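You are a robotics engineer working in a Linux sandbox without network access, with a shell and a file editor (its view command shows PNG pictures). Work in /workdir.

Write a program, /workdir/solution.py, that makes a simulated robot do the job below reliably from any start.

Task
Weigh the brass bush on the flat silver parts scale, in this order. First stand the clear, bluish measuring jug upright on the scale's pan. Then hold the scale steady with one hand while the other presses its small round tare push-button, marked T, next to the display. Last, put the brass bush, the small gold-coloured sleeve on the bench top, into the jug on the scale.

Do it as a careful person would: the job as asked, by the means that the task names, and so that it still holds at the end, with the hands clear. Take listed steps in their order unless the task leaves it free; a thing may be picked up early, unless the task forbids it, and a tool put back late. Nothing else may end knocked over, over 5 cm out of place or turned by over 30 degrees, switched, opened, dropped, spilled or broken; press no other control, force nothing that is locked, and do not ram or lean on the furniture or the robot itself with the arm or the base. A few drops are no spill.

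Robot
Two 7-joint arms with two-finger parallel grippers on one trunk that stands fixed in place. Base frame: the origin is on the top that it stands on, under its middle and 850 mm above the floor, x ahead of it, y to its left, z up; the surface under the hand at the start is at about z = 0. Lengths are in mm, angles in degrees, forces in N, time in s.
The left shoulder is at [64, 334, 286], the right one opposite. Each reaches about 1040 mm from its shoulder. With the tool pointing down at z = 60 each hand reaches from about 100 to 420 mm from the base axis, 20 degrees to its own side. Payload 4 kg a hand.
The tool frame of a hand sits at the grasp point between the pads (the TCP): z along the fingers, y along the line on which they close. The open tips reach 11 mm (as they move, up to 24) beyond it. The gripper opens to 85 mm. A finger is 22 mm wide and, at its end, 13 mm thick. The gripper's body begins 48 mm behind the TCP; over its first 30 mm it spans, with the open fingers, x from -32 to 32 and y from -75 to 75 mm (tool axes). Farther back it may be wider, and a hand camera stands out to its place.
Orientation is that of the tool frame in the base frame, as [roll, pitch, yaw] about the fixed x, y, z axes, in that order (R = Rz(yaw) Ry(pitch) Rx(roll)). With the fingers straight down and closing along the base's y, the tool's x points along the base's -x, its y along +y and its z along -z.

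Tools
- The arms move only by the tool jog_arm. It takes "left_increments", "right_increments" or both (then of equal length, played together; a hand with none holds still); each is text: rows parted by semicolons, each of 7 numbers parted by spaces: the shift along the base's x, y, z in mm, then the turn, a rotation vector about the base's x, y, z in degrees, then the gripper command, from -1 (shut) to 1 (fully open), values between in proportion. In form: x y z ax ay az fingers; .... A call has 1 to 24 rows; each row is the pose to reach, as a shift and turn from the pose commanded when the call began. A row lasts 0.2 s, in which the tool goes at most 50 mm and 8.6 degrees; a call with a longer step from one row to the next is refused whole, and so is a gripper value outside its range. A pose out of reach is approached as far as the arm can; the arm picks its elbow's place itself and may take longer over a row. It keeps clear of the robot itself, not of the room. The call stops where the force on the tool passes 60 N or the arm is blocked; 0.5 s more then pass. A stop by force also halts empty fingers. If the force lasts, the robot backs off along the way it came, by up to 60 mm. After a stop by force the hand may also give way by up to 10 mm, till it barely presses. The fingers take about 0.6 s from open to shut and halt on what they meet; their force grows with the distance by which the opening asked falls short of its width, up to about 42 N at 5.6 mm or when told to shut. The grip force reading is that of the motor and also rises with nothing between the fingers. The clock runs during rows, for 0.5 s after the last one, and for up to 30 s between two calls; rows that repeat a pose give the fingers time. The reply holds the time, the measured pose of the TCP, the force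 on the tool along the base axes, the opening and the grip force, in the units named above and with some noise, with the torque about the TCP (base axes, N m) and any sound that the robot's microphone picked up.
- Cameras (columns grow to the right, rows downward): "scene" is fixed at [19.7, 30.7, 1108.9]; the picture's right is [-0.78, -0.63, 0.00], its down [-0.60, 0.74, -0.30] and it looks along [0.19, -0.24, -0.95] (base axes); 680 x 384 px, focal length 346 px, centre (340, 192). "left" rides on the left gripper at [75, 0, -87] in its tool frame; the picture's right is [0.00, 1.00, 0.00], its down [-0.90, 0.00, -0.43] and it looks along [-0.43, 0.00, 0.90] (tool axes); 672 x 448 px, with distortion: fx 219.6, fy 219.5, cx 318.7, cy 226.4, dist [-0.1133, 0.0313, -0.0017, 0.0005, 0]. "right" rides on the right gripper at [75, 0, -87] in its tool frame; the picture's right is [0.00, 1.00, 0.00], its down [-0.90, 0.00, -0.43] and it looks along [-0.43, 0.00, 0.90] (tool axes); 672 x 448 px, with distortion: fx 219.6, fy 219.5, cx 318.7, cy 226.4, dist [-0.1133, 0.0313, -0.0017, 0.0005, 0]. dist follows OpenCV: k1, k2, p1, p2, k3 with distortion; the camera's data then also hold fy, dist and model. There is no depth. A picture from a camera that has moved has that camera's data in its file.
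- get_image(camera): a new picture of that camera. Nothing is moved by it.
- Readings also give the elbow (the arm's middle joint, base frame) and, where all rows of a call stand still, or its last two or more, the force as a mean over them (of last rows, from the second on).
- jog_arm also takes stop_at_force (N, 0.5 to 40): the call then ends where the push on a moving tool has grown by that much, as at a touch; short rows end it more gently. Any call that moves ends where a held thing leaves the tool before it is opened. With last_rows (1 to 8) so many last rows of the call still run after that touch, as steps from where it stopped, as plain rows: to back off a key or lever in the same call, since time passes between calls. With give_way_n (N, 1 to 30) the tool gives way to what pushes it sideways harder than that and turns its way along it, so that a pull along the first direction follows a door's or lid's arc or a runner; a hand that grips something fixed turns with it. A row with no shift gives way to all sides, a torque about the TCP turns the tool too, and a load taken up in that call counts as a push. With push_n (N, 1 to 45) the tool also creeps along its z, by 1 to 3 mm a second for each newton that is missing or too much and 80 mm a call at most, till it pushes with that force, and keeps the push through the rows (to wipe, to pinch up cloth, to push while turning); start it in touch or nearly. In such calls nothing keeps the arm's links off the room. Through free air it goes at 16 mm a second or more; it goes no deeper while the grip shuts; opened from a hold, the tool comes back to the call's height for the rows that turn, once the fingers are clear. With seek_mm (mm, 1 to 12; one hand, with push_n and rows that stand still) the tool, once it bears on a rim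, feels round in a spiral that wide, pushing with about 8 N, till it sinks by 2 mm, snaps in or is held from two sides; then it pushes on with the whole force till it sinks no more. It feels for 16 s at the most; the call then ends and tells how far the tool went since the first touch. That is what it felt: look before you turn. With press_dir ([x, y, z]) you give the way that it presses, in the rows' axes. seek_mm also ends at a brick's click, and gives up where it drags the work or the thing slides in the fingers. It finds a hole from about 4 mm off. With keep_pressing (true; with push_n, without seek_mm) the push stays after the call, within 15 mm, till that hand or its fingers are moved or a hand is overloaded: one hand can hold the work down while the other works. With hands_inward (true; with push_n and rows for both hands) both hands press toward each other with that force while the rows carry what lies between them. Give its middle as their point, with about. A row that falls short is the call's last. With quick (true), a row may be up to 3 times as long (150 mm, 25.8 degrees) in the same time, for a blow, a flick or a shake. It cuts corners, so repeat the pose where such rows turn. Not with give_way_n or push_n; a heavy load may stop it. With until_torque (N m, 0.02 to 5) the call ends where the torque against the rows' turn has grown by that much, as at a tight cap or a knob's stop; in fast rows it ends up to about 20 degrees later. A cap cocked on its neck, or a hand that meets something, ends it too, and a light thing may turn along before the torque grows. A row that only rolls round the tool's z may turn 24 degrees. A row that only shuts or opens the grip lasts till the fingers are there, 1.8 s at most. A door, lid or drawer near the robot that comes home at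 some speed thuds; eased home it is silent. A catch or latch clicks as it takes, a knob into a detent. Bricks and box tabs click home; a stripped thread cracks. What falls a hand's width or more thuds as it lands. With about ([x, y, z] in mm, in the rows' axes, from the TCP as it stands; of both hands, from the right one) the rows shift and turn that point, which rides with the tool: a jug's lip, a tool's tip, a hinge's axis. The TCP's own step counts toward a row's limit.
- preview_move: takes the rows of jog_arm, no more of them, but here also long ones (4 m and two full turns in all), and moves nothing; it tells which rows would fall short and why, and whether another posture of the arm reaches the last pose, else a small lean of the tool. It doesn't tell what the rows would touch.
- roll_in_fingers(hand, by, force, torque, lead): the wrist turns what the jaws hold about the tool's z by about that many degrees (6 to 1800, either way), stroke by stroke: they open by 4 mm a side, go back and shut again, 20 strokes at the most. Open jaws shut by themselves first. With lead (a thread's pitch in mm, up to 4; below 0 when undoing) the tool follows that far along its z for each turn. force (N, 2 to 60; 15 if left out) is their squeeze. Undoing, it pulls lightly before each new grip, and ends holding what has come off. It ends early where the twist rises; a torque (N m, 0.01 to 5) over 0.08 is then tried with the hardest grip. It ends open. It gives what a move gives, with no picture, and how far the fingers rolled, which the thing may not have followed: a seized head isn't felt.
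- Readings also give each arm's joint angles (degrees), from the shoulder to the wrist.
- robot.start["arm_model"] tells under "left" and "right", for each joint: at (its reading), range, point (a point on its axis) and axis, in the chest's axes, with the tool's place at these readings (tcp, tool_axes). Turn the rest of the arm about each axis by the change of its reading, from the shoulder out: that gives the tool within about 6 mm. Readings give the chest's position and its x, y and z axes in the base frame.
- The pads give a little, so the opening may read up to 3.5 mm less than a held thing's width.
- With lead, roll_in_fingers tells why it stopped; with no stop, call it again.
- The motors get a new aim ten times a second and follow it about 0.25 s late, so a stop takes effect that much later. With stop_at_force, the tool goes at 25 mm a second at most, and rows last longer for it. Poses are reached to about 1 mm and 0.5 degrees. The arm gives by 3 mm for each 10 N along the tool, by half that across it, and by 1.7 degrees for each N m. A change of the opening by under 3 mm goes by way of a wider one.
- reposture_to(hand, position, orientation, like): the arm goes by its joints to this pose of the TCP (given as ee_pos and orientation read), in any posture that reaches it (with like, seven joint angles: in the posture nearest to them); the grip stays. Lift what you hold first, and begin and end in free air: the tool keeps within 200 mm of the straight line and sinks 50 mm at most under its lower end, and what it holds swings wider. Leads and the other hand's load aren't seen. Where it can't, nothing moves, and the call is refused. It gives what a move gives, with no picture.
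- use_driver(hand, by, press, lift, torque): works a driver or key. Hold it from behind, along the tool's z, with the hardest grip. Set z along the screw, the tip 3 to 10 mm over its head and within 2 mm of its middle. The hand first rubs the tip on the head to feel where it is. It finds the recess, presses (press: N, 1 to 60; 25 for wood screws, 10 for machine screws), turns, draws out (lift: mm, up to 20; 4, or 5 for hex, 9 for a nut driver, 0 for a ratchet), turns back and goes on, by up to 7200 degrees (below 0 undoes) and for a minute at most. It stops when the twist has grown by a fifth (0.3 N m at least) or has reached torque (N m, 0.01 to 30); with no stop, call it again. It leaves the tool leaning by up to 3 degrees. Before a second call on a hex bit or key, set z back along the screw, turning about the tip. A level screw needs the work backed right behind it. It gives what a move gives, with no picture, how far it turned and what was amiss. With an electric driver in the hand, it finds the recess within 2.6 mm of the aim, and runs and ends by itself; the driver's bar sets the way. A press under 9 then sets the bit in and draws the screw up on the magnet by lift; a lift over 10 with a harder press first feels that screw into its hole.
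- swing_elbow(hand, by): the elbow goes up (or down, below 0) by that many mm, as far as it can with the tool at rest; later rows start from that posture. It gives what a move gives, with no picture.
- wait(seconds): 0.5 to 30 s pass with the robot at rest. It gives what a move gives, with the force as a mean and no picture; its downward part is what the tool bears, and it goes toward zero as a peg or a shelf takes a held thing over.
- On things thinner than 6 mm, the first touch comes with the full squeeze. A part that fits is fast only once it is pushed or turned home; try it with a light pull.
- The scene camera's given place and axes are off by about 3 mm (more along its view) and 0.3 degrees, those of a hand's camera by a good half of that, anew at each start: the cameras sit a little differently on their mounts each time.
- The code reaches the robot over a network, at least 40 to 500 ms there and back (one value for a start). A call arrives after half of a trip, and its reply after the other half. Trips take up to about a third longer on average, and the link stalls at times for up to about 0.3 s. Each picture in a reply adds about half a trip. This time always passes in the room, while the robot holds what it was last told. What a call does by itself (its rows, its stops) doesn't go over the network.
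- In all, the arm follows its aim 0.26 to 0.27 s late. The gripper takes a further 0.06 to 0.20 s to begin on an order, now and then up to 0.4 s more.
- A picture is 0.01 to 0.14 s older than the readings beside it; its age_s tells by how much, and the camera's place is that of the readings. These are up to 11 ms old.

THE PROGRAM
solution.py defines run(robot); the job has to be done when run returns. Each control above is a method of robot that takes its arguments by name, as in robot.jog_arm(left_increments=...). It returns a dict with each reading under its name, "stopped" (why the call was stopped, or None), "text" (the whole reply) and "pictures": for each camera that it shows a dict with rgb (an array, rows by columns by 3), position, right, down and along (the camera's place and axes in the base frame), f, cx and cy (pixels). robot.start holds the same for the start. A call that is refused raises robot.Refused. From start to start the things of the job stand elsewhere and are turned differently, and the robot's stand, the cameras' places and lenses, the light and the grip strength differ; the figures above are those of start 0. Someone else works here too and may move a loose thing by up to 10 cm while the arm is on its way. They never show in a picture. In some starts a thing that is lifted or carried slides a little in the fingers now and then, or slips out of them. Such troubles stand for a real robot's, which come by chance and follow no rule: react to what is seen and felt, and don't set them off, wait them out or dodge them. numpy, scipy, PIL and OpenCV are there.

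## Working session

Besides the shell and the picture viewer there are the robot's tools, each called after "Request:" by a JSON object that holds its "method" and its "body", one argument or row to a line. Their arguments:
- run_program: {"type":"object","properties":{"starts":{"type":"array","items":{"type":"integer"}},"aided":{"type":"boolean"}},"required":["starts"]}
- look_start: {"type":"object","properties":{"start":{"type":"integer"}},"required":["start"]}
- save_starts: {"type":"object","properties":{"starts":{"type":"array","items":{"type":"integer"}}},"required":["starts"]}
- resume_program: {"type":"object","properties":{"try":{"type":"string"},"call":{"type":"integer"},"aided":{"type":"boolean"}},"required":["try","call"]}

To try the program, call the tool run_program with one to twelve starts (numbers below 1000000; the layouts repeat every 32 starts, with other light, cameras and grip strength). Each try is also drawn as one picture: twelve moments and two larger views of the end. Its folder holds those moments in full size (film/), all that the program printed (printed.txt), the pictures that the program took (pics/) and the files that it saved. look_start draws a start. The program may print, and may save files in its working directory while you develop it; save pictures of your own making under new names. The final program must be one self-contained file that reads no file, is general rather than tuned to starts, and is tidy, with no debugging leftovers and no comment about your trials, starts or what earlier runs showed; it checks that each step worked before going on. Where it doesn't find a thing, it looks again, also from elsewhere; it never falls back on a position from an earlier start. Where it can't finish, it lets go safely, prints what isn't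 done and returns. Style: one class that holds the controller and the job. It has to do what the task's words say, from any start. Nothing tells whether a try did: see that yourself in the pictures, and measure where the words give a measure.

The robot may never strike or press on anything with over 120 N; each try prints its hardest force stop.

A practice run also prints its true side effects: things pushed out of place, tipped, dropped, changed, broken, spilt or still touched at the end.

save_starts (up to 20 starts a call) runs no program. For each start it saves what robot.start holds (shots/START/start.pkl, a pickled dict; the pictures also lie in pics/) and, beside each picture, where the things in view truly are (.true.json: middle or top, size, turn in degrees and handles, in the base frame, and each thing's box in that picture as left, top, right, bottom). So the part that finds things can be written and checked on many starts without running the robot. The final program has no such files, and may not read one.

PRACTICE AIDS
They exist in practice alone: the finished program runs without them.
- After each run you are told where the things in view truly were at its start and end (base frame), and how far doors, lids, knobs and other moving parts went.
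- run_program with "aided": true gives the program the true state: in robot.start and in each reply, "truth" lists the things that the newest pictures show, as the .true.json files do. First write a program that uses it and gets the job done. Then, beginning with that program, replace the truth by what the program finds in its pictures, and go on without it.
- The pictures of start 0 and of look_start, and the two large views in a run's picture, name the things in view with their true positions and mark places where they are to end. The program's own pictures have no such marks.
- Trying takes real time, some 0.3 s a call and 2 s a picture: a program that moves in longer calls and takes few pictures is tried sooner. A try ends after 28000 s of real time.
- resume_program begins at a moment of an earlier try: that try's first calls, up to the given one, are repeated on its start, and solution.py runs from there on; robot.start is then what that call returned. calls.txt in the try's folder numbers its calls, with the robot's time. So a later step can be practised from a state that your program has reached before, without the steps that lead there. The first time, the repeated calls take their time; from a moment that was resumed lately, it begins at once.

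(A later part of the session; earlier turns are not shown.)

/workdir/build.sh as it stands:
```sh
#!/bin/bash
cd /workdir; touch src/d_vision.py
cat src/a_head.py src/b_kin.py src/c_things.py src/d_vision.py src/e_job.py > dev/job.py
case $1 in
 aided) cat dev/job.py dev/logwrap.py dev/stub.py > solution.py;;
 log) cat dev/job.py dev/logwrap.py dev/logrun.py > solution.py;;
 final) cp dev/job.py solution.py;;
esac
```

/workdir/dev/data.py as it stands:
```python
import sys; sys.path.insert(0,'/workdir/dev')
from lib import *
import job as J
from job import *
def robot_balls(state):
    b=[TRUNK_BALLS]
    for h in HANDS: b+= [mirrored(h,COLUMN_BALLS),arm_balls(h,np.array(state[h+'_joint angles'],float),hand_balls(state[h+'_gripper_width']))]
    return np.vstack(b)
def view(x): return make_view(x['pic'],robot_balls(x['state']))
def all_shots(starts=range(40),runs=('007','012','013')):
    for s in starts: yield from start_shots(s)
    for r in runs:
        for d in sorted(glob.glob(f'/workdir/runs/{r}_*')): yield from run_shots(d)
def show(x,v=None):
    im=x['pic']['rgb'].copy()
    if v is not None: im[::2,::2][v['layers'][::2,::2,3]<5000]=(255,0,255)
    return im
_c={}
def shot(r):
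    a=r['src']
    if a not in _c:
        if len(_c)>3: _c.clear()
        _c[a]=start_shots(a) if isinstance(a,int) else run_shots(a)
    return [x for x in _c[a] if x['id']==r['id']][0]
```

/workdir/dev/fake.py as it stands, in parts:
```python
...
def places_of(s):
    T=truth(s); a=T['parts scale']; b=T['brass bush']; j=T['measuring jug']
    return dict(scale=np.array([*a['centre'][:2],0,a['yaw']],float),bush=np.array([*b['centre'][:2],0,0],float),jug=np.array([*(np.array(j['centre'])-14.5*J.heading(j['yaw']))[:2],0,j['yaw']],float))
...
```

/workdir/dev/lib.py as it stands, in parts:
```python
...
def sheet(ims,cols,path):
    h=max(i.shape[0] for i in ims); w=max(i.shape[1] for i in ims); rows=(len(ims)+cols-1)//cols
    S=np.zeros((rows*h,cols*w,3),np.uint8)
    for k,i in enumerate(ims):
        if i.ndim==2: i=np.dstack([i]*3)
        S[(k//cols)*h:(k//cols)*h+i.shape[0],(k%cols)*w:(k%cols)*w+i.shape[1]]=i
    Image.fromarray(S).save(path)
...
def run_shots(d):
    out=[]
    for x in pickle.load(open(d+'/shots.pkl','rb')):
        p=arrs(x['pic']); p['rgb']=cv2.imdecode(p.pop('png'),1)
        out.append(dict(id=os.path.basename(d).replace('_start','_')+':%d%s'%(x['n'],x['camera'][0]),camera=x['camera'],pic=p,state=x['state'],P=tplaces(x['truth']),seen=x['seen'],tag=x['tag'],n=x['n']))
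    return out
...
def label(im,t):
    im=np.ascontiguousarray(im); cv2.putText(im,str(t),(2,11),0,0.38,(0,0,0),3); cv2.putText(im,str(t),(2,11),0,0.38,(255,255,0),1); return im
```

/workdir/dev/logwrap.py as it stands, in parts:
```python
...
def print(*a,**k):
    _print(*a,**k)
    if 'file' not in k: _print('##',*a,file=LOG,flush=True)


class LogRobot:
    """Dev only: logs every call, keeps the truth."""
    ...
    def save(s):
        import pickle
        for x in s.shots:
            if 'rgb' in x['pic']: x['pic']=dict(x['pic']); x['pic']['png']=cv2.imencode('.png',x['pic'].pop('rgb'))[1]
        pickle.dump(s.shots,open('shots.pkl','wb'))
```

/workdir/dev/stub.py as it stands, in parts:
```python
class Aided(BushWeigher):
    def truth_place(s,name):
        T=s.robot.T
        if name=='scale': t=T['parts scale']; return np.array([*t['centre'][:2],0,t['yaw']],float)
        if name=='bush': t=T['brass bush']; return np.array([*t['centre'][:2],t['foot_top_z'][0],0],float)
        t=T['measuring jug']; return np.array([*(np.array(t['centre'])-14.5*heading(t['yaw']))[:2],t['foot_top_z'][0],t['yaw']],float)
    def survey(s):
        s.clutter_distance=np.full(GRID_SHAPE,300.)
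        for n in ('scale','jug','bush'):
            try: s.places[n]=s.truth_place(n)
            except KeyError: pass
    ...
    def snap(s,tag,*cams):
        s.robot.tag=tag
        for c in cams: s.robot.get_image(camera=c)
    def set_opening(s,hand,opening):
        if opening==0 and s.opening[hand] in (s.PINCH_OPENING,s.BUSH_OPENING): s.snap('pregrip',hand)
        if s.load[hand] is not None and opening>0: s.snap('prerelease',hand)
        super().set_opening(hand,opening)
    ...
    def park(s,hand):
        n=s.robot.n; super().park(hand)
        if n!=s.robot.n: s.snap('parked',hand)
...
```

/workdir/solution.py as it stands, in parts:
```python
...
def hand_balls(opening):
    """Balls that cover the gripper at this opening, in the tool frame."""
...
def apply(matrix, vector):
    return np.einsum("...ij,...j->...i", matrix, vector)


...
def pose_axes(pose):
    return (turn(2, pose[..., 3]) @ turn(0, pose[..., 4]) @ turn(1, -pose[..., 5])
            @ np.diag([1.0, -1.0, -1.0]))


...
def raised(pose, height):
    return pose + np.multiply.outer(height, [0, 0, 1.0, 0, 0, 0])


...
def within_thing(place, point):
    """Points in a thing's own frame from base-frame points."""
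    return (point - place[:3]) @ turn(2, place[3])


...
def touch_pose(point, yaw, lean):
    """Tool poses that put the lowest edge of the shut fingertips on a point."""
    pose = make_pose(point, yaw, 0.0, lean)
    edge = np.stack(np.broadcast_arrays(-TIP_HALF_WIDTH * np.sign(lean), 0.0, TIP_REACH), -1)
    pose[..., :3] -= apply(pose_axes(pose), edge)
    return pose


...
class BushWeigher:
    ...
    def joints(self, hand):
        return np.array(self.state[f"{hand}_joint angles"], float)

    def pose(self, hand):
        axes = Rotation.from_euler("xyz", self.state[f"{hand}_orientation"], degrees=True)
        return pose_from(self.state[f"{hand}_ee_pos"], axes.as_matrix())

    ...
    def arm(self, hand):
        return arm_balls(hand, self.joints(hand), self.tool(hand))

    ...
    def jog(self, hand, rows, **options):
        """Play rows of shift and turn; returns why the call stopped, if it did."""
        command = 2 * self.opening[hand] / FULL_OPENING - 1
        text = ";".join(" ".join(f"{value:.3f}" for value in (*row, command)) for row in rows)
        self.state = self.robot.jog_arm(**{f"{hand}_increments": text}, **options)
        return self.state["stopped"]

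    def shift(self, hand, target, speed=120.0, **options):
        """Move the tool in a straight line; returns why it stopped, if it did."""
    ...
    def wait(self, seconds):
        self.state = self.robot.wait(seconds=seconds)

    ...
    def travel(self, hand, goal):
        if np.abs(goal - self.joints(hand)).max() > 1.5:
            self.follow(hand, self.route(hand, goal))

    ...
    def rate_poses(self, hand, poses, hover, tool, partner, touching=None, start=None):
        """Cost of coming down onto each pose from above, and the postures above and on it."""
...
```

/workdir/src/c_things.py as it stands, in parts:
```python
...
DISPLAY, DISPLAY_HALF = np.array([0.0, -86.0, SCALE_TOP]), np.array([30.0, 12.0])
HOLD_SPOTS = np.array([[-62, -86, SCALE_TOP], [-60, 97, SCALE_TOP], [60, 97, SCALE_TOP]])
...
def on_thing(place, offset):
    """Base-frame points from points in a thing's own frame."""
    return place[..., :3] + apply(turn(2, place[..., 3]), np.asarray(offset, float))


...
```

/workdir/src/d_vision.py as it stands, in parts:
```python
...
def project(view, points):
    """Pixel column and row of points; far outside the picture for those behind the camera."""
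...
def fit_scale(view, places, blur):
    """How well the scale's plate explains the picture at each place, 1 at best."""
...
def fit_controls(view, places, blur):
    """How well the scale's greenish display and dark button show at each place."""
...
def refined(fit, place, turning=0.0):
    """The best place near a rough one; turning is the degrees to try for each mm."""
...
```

View /workdir/start0/pics/000_scene.png

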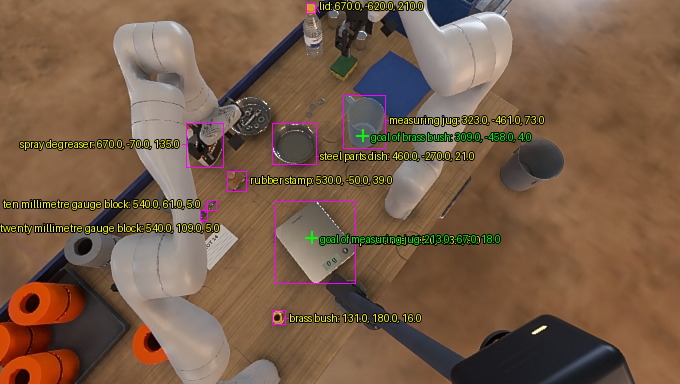

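```bash
cd /workdir && export OMP_NUM_THREADS=1 OPENBLAS_NUM_THREADS=1 && sed -i 's/^HOLD_SPOTS = .*/HOLD_SPOTS = np.array([[-62, -86, SCALE_TOP]])/' src/c_things.py && ./build.sh aided && (python dev/fake.py "range(16)" > /tmp/a.txt 2>&1 & python dev/fake.py "range(16,32)" > /tmp/b.txt 2>&1; wait); cat /tmp/a.txt /tmp/b.txt
```

```text
0 cpu11 t142 n60 jug:r 0,25,134 | c0 | put:r -0,26,79 | hold:r 55,12,34 | press:l 44,12,26 | bush:r 0,47,41 | c9 | put:r -0,15,-25 Done. 
1 cpu7 t118 n56 jug:r -0,30,119 | c0 | put:r 0,29,123 | hold:r -15,48,36 | press:l 44,44,41 | bush:r 0,26,61 | c10 | put:r -0,19,-25 Done. 
2 cpu4 t117 n57 jug:r -0,16,96 | c0 | put:r 0,21,124 | hold:r -15,38,35 | press:l 44,63,44 | bush:r -0,13,61 | c9 | put:r -0,15,-25 Done. 
3 cpu4 t116 n54 jug:r -0,29,24 | c6 | put:r -0,21,72 | hold:r -15,17,35 | press:l 55,18,35 | bush:l -0,53,42 | c10 | put:l 0,29,-25 Done. 
4 cpu4 t116 n55 jug:l -0,19,108 | c0 | put:l -0,24,67 | hold:r 44,23,42 | press:l 44,19,42 | bush:l -12,40,28 | c10 | put:l -0,43,-25 Done. 
5 cpu4 t120 n59 jug:r 0,28,35 | c0 | put:r -0,44,37 | hold:r -34,44,32 | press:l 44,20,19 | bush:r -12,37,23 | c11 | put:r -0,54,-25 Done. 
6 cpu4 t130 n60 jug:l -0,26,24 | c3 | put:l -0,16,83 | hold:l 55,21,33 | press:r 44,28,35 | bush:l 12,14,59 | c6 | put:l -20,11,-25 Done. 
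7 cpu7 t125 n56 jug:l -0,56,79 | c0 | put:l 0,28,84 | hold:r 55,20,27 | press:l -15,39,25 | bush:r 0,48,48 | c9 | put:r -0,15,-25 Done. 
8 cpu4 t142 n61 jug:r 14,22,123 | c6 | put:r 14,18,64 | hold:l 24,9,10 | press:r 66,15,25 | bush:l 0,35,46 | c10 | put:l -0,51,-25 Done. 
9 cpu5 t136 n56 jug:l -0,43,34 | c1 | put:l 0,35,98 | hold:r 55,18,18 | press:l -15,39,22 | bush:r -24,57,18 | c9 | put:r 0,13,-25 Done. 
10 cpu7 t130 n62 jug:l -0,57,114 | c0 | put:l 0,22,121 | hold:r -34,44,27 | press:l 44,20,19 | bush:r -24,34,21 | c14 | put:r 0,16,-25 Done. 
11 cpu6 t131 n58 jug:r -0,14,65 | c0 | put:r 0,27,62 | hold:r -24,40,26 | press:l -24,41,32 | bush:r -12,27,32 | c10 | put:r 0,32,-25 Done. 
12 cpu4 t105 n51 jug:r -0,41,80 | c0 | put:r -0,61,91 | hold:l -15,27,36 | press:r -34,58,27 | bush:l 0,61,52 | c10 | put:l 0,27,-25 Done. 
13 cpu5 t120 n57 jug:l -0,52,57 | c0 | put:l -0,33,81 | hold:r -34,48,29 | press:l 55,17,16 | bush:r 0,58,49 | c10 | put:r -0,44,-25 Done. 
14 cpu6 t137 n60 jug:r -0,52,53 | c2 | put:r -0,17,49 | hold:r -15,17,36 | press:l -34,17,40 | bush:l -12,24,59 | c9 | put:l -0,54,-25 Done. 
15 cpu8 t135 n60 jug:r -0,29,142 | c0 | put:r -0,32,68 | hold:r 55,14,4 | press:l 66,9,5 | bush:l -0,23,61 | c9 | put:l -0,24,-25 Done. 
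16 cpu6 t127 n62 jug:r 0,22,126 | c4 | put:r -0,26,73 | hold:l -24,54,14 | press:r 55,14,30 | bush:r -12,63,27 | c9 | put:r -0,18,-25 Done. 
17 cpu6 t135 n63 jug:l 0,13,70 | c0 | put:l -0,52,93 | hold:l -24,53,31 | press:r -34,45,39 | bush:l -12,60,34 | c13 | put:l -0,19,-25 Done. 
18 cpu6 t111 n53 jug:l 0,19,114 | c0 | put:l 0,41,41 | hold:r 44,17,43 | press:l -24,53,38 | bush:l 12,50,46 | c9 | put:l -0,39,-25 Done. 
19 cpu5 t117 n58 jug:r 0,55,113 | c0 | put:r 0,20,111 | hold:r -15,22,36 | press:l 44,43,43 | bush:l 12,26,55 | c9 | put:l -0,61,-25 Done. 
20 cpu4 t131 n59 jug:l 14,42,34 | c1 | put:l 14,23,141 | hold:r 44,23,31 | press:l -24,38,26 | bush:r -12,66,43 | c8 | put:r -0,18,-25 Done. 
21 cpu5 t40 n19 jug:r 0,15,85 | c0 | put:r 0,27,63 Setback: the two hands cannot reach the scale together. Setback: the two hands cannot reach the scale together. Setback: the two hands cannot reach the scale to
22 cpu4 t111 n56 jug:r -0,24,57 | c0 | put:r -0,27,114 | hold:r -15,42,36 | press:l 55,17,43 | bush:r -0,35,61 | c3 | put:r -10,19,-25 Done. 
23 cpu7 t134 n60 jug:l -0,46,14 | c10 | put:l 0,22,105 | hold:r 44,16,12 | press:l -24,40,16 | bush:r -24,41,30 | c8 | put:r -0,28,-25 Done. 
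24 cpu6 t116 n57 jug:r -0,17,76 | c0 | put:r 0,51,64 | hold:l 55,9,26 | press:r -24,53,22 | bush:r 12,37,59 | c2 | put:r -0,45,-25 Done. 
25 cpu7 t124 n58 jug:r -0,33,73 | c15 | put:r -0,26,98 | hold:r -15,38,35 | press:l 34,26,27 | bush:r -24,19,42 | c3 | put:r -10,15,-25 Done. 
26 cpu5 t118 n55 jug:l -0,18,108 | c0 | put:l -0,49,110 | hold:r 44,17,46 | press:l -24,25,38 | bush:l 12,42,59 | c9 | put:l -0,48,-25 Done. 
27 cpu6 t119 n57 jug:l 0,28,141 | c0 | put:l 0,59,135 | hold:r 44,14,35 | press:l -15,52,34 | bush:l -24,26,42 | c8 | put:l 0,32,-25 Done. 
28 cpu5 t122 n57 jug:r 0,57,90 | c0 | put:r -0,40,64 | hold:l -24,49,30 | press:r 66,52,8 | bush:l -12,50,48 | c3 | put:l 0,26,-25 Done. 
29 cpu6 t109 n54 jug:r -0,50,164 | c0 | put:r 0,24,70 | hold:r 44,15,35 | press:l 44,35,45 | bush:l -0,44,37 | c10 | put:l 0,59,-25 Done. 
30 cpu5 t142 n66 jug:r -0,17,78 | c7 | put:r -0,20,121 | hold:l -24,54,22 | press:r 66,14,12 | bush:r -0,45,39 | c3 | put:r -10,14,-25 Done. 
31 cpu8 t137 n63 jug:r -0,52,85 | c0 | put:r 0,22,56 | hold:r -24,21,40 | press:l 44,31,43 | bush:r -24,19,42 | c17 | put:r -10,16,-25 Setback: the left arm has no free way. Done. 
```

```bash
cd /workdir && python - <<'E'
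import sys; sys.path.insert(0,'dev')
from fake import *
for s in range(32):
    P=places_of(s); print(s,P['scale'].round().astype(int),'button',J.on_thing(P['scale'],J.BUTTON).round().astype(int)[:2],'hold',J.on_thing(P['scale'],J.HOLD_SPOTS[0]).round().astype(int)[:2],'jug',P['jug'].round().astype(int)[:2],'bush',P['bush'].round().astype(int)[:2])
E
cat dev/exp_base.py; cat dev/exp4.py; ls runs/013_start21 runs/013_start21/film
```

```text
0 [ 195  -63    0 -101] button [ 100 -100] hold [122  14] jug [ 309 -458] bush [131 180]
1 [ 237 -607    0  103] button [ 309 -534] hold [ 335 -648] jug [259 -75] bush [  51 -711]
2 [ 276 -539    0  133] button [ 302 -440] hold [ 381 -526] jug [ 216 -187] bush [  45 -637]
3 [ 189 -118    0   93] button [272 -59] hold [ 278 -175] jug [133 108] bush [ 243 -268]
4 [203 -95   0 124] button [244  -1] hold [309 -98] jug [258 225] bush [ 177 -293]
5 [249 135   0 -90] button [163  80] hold [163 197] jug [164 -67] bush [404 177]
6 [244 345   0 -83] button [165 280] hold [151 396] jug [189  97] bush [ 75 593]
7 [198 -68   0 -95] button [ 107 -115] hold [118   1] jug [ 245 -271] bush [ 84 159]
8 [ 119 -154    0  -92] button [  31 -206] hold [ 35 -89] jug [ 183 -598] bush [291 -29]
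9 [ 204  -86    0 -107] button [ 106 -113] hold [140  -2] jug [ 220 -313] bush [134 267]
10 [249 135   0 -90] button [163  80] hold [163 197] jug [254 -57] bush [102 239]
11 [235 137   0 -44] button [214  37] hold [131 118] jug [ 137 -144] bush [172 358]
12 [ 393  192    0 -164] button [317 260] hold [429 292] jug [176 157] bush [545  71]
13 [235  86   0 -92] button [147  34] hold [151 151] jug [ 175 -144] bush [328 240]
14 [ 189 -155    0  102] button [262 -84] hold [ 286 -198] jug [158 170] bush [ 328 -364]
15 [197  12   0 -78] button [124 -59] hold [100  55] jug [ 357 -338] bush [426 354]
16 [197 -59   0 -44] button [ 176 -159] hold [ 93 -78] jug [ 116 -602] bush [164 294]
17 [ 231 -116    0  133] button [257 -17] hold [ 336 -103] jug [237 264] bush [   0 -230]
18 [202 -81   0  84] button [293 -36] hold [ 281 -152] jug [276 251] bush [ 234 -374]
19 [ 301 -183    0   83] button [ 393 -139] hold [ 379 -255] jug [261  42] bush [ 218 -412]
20 [ 252  -83    0 -105] button [ 155 -114] hold [185  -1] jug [ 233 -369] bush [145 237]
21 [196 -11   0 -45] button [ 174 -111] hold [ 91 -28] jug [ 256 -284] bush [225 305]
22 [ 287 -504    0   81] button [ 381 -463] hold [ 362 -579] jug [203 -14] bush [ 249 -715]
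23 [236  -9   0 -79] button [162 -79] hold [140  35] jug [  38 -205] bush [166 306]
24 [ 194  116    0 -114] button [ 93 101] hold [141 208] jug [ 288 -358] bush [331 375]
25 [ 179 -570    0   89] button [ 266 -517] hold [ 264 -633] jug [213 -48] bush [ 259 -428]
26 [260 -99   0 127] button [296  -3] hold [366 -97] jug [280 307] bush [ 264 -387]
27 [ 283 -165    0  106] button [351 -89] hold [ 383 -201] jug [288 164] bush [ 200 -483]
28 [ 414  275    0 -179] button [358 360] hold [474 362] jug [229  67] bush [445 122]
29 [ 290 -148    0   99] button [367 -80] hold [ 385 -196] jug [304  89] bush [  89 -143]
30 [ 205 -145    0  -76] button [ 135 -219] hold [ 107 -106] jug [ 136 -558] bush [102 180]
31 [ 217 -121    0   78] button [313 -85] hold [ 288 -200] jug [234 211] bush [-107 -470]

class X:
    def __init__(s,robot):
        s.robot=robot; s.r=robot.start; s.G={'left':1,'right':1}; s.T={}; s.upd(s.r)
    def upd(s,r):
        t=r.get('truth')
        if t:
            for x in (t['things'] if isinstance(t,dict) else t): s.T[x['name']]=x
    def pose(s,h): return np.array(s.r[h+'_ee_pos']), Rotation.from_euler('xyz',s.r[h+'_orientation'],degrees=True).as_matrix()
    def rep(s,tag,h,r):
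        s.r=r; s.upd(r)
        print(tag,h,'t',r['t'],r[h+'_ee_pos'],'F',r[h+'_contact_force'],'w',r[h+'_gripper_width'],r[h+'_grip_force'],'q',[int(v) for v in r[h+'_joint angles']],'STOP',r['stopped'],[ (k,v) for k,v in r.items() if not k.startswith(('left_','right_','chest')) and k not in('text','t','truth','pictures','stopped') and 'allow a turn' not in k])
    def move(s,h,p=None,R=None,g=None,step=30,d=None,**kw):
        p0,R0=s.pose(h)
        if g is not None: s.G[h]=g
        dp=np.array(d,float) if d is not None else (np.zeros(3) if p is None else np.array(p)-p0)
        rv=np.zeros(3) if R is None else np.degrees(Rotation.from_matrix(R@R0.T).as_rotvec())
        n=min(24,int(max(1,np.ceil(np.linalg.norm(dp)/step),np.ceil(np.linalg.norm(rv)/8))))
        rows=';'.join(' '.join('%.2f'%v for v in [*(dp*k/n),*(rv*k/n),s.G[h]]) for k in range(1,n+1))
        r=s.robot.jog_arm(**{h+'_increments':rows},**kw); s.rep('move',h,r); return r
    def go(s,h,p,R):
        st=np.array([[w,a,b] for w in (-20,0,20) for a in (1,-1) for b in (1,-1)])
        Q=solve_arm(h,np.array(p,float),R,st); q0=np.array(s.r[h+'_joint angles'])
        c=np.abs(Q-q0).sum(1)+abs(st[:,0])*2+1e4*(joint_room(Q)<4); q=Q[np.nanargmin(c)]
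        print('   want',q.round().astype(int).tolist())
        try: s.rep('go',h,s.robot.reposture_to(hand=h,position=list(map(float,p)),orientation=Rotation.from_matrix(R).as_euler('xyz',degrees=True).tolist(),like=q.tolist()))
        except s.robot.Refused as e: print('REFUSED',e)
    def pic(s,c):
        r=s.robot.get_image(camera=c); s.upd(r)
        print('   pic',c,[(n[:9],s.T[n]['centre'],s.T[n].get('tilt',s.T[n].get('now'))) for n in ('measuring jug','parts scale','brass bush','parts scale tare button')])
    def wait(s,h,t=1): s.rep('wait',h,s.robot.wait(seconds=t))

def run(robot):
    x=X(robot); h='right'; x.G[h]=-1; x.G['left']=-1
    x.rep=lambda tag,h,r:(setattr(x,'r',r),x.upd(r))
    def jug():
        r=robot.get_image(camera='right'); x.upd(r); t=x.T['measuring jug']; return np.array(t['centre'][:2])-14.5*heading(t['yaw'])[:2],t['yaw']
    for ang,off,side in ((0,-2,0),(0,8,0),(0,-5,0),(0,11,0),(0,3,5),(0,3,-9),(12,3,0),(22,3,0),(60,0,0),(60,4,0)):
        j,yaw=jug(); R=pose_axes(make_pose([0,0,0],yaw-90+ang)); sp=-heading(yaw)[:2]
        if x.pose(h)[1][:,0]@R[:,0]<0: R=turn(2,180)@R
        p=j+off*sp+side*heading(yaw+90)[:2]
        x.move(h,p=[*p,160],R=R,step=10); x.move(h,p=[*p,156],step=10)
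        x.move(h,p=[*p,163-60],step=4,stop_at_force=2.5)
        q,_=x.pose(h); j2,y2=jug()
        print(ang,off,side,'depth',round(163-q[2]),'jug moved',(j2-j).round(1),y2-yaw,'tilt',x.T['measuring jug']['tilt'],x.r[h+'_contact_force'],x.r[h+'_wrist_torque'],bool(x.r['stopped']))
        x.move(h,p=[*q[:2],160],step=10)
runs/013_start21:
calls.txt
film
film.png
log.txt
pics
printed.txt
shots.pkl
solution.py

runs/013_start21/film:
00_0s.png
01_5s.png
02_18s.png
03_31s.png
04_45s.png
05_58s.png
06_74s.png
07_87s.png
08_109s.png
09_126s.png
10_137s.png
11_146s.png
```

View /workdir/shots/21/pics/000_scene.png

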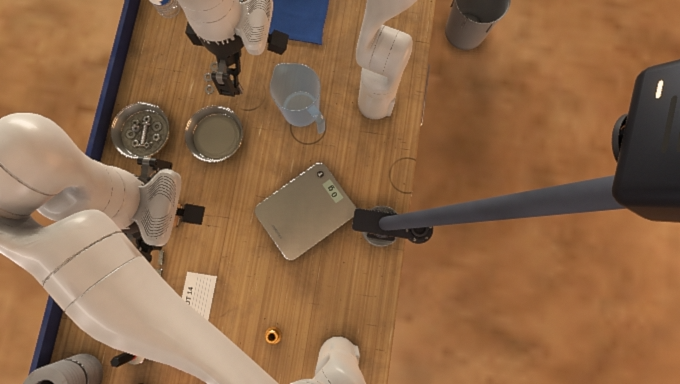

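```bash
cd /workdir && cat > dev/exp5.py <<'E'

def run(robot):
    r=LogRobot(robot); a=Aided(r); a.survey(); S=a.places['scale']; h='right'
    a.park('left'); a.set_opening(h,0.0)
    # spot, direction of the tip edge's normal in the scale frame, lean
    tests=[((0,y),90,20) for y in (94,99,102,105,108)]+[((x,20),180,20) for x in (-72,-76,-79,-82)]+[((-60,y),90,20) for y in (-74,-68,-62,-56)]+[((-78,100),135,20)]
    first=True; out=[]
    for (x,y),d,lean in tests:
        best=None
        poses=np.array([touch_pose(on_thing(S,[x,y,18]),S[3]+d+f,l) for f in (0,180) for l in (lean,-lean)])
        cost,j=a.rate_poses(h,poses,32.,hand_balls(0.),a.arm('left'),start=a.joints(h))
        k=cost.argmin(); a.travel(h,j[k,0]); pose=poses[k]
        a.shift(h,raised(pose,8)); a.shift(h,raised(pose,-8),speed=8,stop_at_force=5); a.wait(1.5)
        P=a.pose(h); edge=P[:3]+apply(pose_axes(P),np.array([[-11*np.sign(P[5]),s*13,24] for s in (-1,1)]))
        print((x,y),'F',r.state['right_contact_force'],'edge',within_thing(S,edge).round(1).tolist())
        a.snap(str((x,y)),'scene'); a.shift(h,raised(pose,32))
    r.save()
E
cat dev/job.py dev/logwrap.py dev/stub.py dev/exp5.py > solution.py
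```

```text
(no output)
```

Request:
{"method": "run_program", "body": {
  "starts": [19],
  "aided": true
}}

```text
start 19: the program ran to its end; ended at 143 s after 94 calls; force stops 0; side effects: none; picture: runs/014_start19/film.png
truly, at the start (base frame, mm): measuring jug middle [275.0, 39.0, 73.0], turned -12.0 degrees; parts scale pan top [283.0, -181.0, 18.0], turned 83.0 degrees; parts scale middle [301.0, -183.0, 9.0], turned 83.0 degrees; parts scale tare button middle [393.0, -138.0, 19.0], slid to -0.0 (shut 0.0, open 2.0); brass bush middle [218.0, -412.0, 16.0], turned -136.0 degrees; jug top [261.0, 42.0, 4.0], turned -12.0 degrees
truly, at the end (base frame, mm): measuring jug middle [275.0, 39.0, 73.0], turned -12.0 degrees; parts scale pan top [236.0, -231.0, 18.0], turned 84.0 degrees; parts scale middle [254.0, -233.0, 9.0], turned 84.0 degrees; parts scale tare button middle [345.0, -188.0, 19.0], slid to -0.0 (shut 0.0, open 2.0); brass bush middle [218.0, -412.0, 16.0], turned -136.0 degrees; jug top [261.0, 42.0, 4.0], turned -12.0 degrees; inspection card middle [-80.0, -300.0, 1.0], turned 90.0 degrees; orange blank middle [20.0, -560.0, 69.0], turned -150.0 degrees; left bench drawer middle [235.0, -570.0, -124.0], slid to 0.0 (shut 0.0, open 380.0); twenty millimetre gauge block middle [-190.0, -259.0, 5.0], turned 93.0 degrees; ten millimetre gauge block middle [-190.0, -211.0, 5.0], turned 97.0 degrees; thirty millimetre gauge block middle [-190.0, -307.0, 5.0], turned 89.0 degrees; fifty millimetre gauge block middle [-190.0, -355.0, 5.0], turned 85.0 degrees; rubber stamp middle [-180.0, -100.0, 39.0], turned 90.0 degrees
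truly, parts that move: parts scale tare button slides from 0 (shut) to 2 (open) mm: -0 at the start, -0 to -0 on the way, -0 at the end; left bench drawer slides from 0 (shut) to 380 (open) mm: 0 at the start, 0 to 0 on the way, 0 at the end
(0, 94) F [0.3, 0.2, 0.7] edge [[13.6, 93.7, 17.8], [-12.4, 93.7, 17.8]]
(0, 99) F [0.8, -0.3, 0.7] edge [[12.7, 98.1, 17.7], [-13.3, 98.0, 17.7]]
(0, 102) F [0.0, 0.4, 0.3] edge [[13.2, 101.1, 17.6], [-12.8, 101.1, 17.6]]
(0, 105) F [0.9, 0.5, 1.2] edge [[13.4, 104.7, 17.9], [-12.6, 104.7, 17.9]]
(0, 108) F [0.2, -0.2, 0.4] edge [[13.2, 107.7, 17.6], [-12.8, 107.8, 17.6]]
42 MOVED parts scale [294.0, -191.0, 9.0] [254.0, -233.0, 9.0] 1.0
(-72, 20) F [-0.3, 0.5, 0.3] edge [[-72.1, 33.2, 18.2], [-72.1, 7.2, 18.0]]
(-76, 20) F [-0.2, 0.9, -0.1] edge [[-75.5, 32.3, 17.7], [-75.5, 6.3, 17.7]]
(-79, 20) F [-0.4, -0.3, 0.5] edge [[-78.5, 32.5, 17.7], [-78.4, 6.5, 17.8]]
(-82, 20) F [-0.2, -0.8, 0.0] edge [[-82.3, 32.3, 17.6], [-82.2, 6.3, 17.7]]
(-60, -74) F [0.2, 0.0, 1.0] edge [[-47.0, -74.0, 16.3], [-73.0, -74.0, 16.2]]
(-60, -68) F [0.5, -0.3, -0.1] edge [[-47.0, -67.2, 18.2], [-73.0, -67.3, 18.1]]
(-60, -62) F [0.5, -0.2, 0.3] edge [[-46.6, -62.2, 18.0], [-72.6, -62.2, 17.9]]
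(-60, -56) F [-0.6, 0.2, 0.1] edge [[-46.9, -56.1, 17.8], [-72.9, -56.1, 17.9]]
(-78, 100) F [0.9, -0.2, 0.2] edge [[-68.8, 108.5, 17.9], [-87.2, 90.1, 17.9]]
```

```bash
cd /workdir && python - <<'E'
s=open('dev/exp5.py').read()
s=s.replace("a.wait(1.5)","a.jog(h,np.zeros((6,6)),push_n=8,press_dir=[0,0,-1],keep_pressing=True); a.wait(1.5)")
s=s.replace("        best=None\n","        a.robot.get_image(camera='scene'); S=a.truth_place('scale'); r.shots.pop()\n")
s=s.replace("a.shift(h,raised(pose,32))","a.shift(h,raised(pose,32))").replace("tests=[","tests=[((0,80),90,20)]*2+[")
open('dev/exp5.py','w').write(s)
E
cat dev/job.py dev/logwrap.py dev/stub.py dev/exp5.py > solution.py
```

```text
(no output)
```

Request:
{"method": "run_program", "body": {
  "starts": [19],
  "aided": true
}}

```text
start 19: the program ran to its end; ended at 184 s after 131 calls; force stops 0; side effects: none; picture: runs/015_start19/film.png
truly, at the start (base frame, mm): measuring jug middle [275.0, 39.0, 73.0], turned -12.0 degrees; parts scale pan top [283.0, -181.0, 18.0], turned 83.0 degrees; parts scale middle [301.0, -183.0, 9.0], turned 83.0 degrees; parts scale tare button middle [393.0, -138.0, 19.0], slid to -0.0 (shut 0.0, open 2.0); brass bush middle [218.0, -412.0, 16.0], turned -136.0 degrees; jug top [261.0, 42.0, 4.0], turned -12.0 degrees
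truly, at the end (base frame, mm): measuring jug middle [275.0, 39.0, 73.0], turned -12.0 degrees; parts scale pan top [283.0, -181.0, 18.0], turned 83.0 degrees; parts scale middle [301.0, -183.0, 9.0], turned 83.0 degrees; parts scale tare button middle [393.0, -138.0, 19.0], slid to -0.0 (shut 0.0, open 2.0); brass bush middle [218.0, -412.0, 16.0], turned -136.0 degrees; jug top [261.0, 42.0, 4.0], turned -12.0 degrees; inspection card middle [-80.0, -300.0, 1.0], turned 90.0 degrees; orange blank middle [20.0, -560.0, 69.0], turned -150.0 degrees; left bench drawer middle [235.0, -570.0, -124.0], slid to 0.0 (shut 0.0, open 380.0); twenty millimetre gauge block middle [-190.0, -259.0, 5.0], turned 93.0 degrees; ten millimetre gauge block middle [-190.0, -211.0, 5.0], turned 97.0 degrees; thirty millimetre gauge block middle [-190.0, -307.0, 5.0], turned 89.0 degrees; fifty millimetre gauge block middle [-190.0, -355.0, 5.0], turned 85.0 degrees; rubber stamp middle [-180.0, -100.0, 39.0], turned 90.0 degrees
truly, parts that move: parts scale tare button slides from 0 (shut) to 2 (open) mm: -0 at the start, -0 to -0 on the way, -0 at the end; left bench drawer slides from 0 (shut) to 380 (open) mm: 0 at the start, 0 to 0 on the way, 0 at the end
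(0, 80) F [-1.3, 0.7, 5.7] edge [[12.6, 79.1, 17.6], [-13.4, 79.1, 17.8]]
(0, 80) F [0.3, -0.2, 6.1] edge [[12.8, 78.9, 17.9], [-13.2, 78.8, 17.9]]
(0, 94) F [-0.5, 0.0, 8.9] edge [[13.5, 93.5, 17.8], [-12.5, 93.4, 17.7]]
(0, 99) F [-0.2, 0.9, 9.3] edge [[13.1, 99.2, 17.7], [-12.9, 99.2, 17.7]]
(0, 102) F [0.2, 0.3, 9.0] edge [[12.9, 101.2, 17.7], [-13.1, 101.1, 17.9]]
(0, 105) F [0.4, 0.3, 6.6] edge [[13.4, 104.8, 17.7], [-12.6, 104.7, 17.7]]
(0, 108) F [0.3, 0.1, 10.4] edge [[13.2, 108.0, 17.9], [-12.8, 107.9, 17.9]]
(-72, 20) F [-1.0, 0.5, 5.7] edge [[-71.6, 32.5, 17.6], [-71.7, 6.5, 17.7]]
(-76, 20) F [-0.2, 0.0, 7.0] edge [[-75.7, 33.1, 17.8], [-75.8, 7.1, 17.8]]
(-79, 20) F [1.1, 0.2, 6.9] edge [[-79.4, 32.3, 17.9], [-79.4, 6.3, 17.9]]
(-82, 20) F [-0.1, 0.4, 5.7] edge [[-82.2, 32.9, 17.8], [-82.0, 6.9, 17.8]]
(-60, -74) F [-0.5, -0.6, 7.7] edge [[-46.4, -74.0, 17.6], [-72.4, -74.0, 17.6]]
(-60, -68) F [-0.8, 0.4, 7.9] edge [[-46.7, -68.5, 17.8], [-72.7, -68.5, 17.8]]
(-60, -62) F [-0.9, -0.4, 8.8] edge [[-46.4, -62.2, 17.8], [-72.4, -62.2, 17.6]]
(-60, -56) F [-1.5, -0.7, 7.9] edge [[-47.3, -57.2, 17.9], [-73.3, -57.2, 17.9]]
(-78, 100) F [-0.5, 0.0, 5.3] edge [[-69.1, 109.0, 17.7], [-87.4, 90.6, 17.8]]
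```

```bash
cd /workdir && cat > dev/t6.py <<'E'
from data import *
ims=[]
for x in run_shots(sys.argv[1]):
    v=view(x); P=x['P']['scale']
    P=refined(lambda p,b: fit_scale(v,p,b)+fit_controls(v,p,b)/2,P,0.6) if x['camera']!='scene' else P
    a=np.mgrid[30:-30:-0.5,-50:50:0.5]
    X=on_thing(P,DISPLAY+np.dstack([a[1],a[0],0*a[0]]))
    uv=project(v,X).astype(np.float32); rgb=cv2.remap(x['pic']['rgb'],uv,None,cv2.INTER_CUBIC)
    ims.append(label(rgb,x['tag']))
sheet(ims,6,'dev/a.png')
E
python dev/t6.py runs/015_start19
```

```text
(no output)
```

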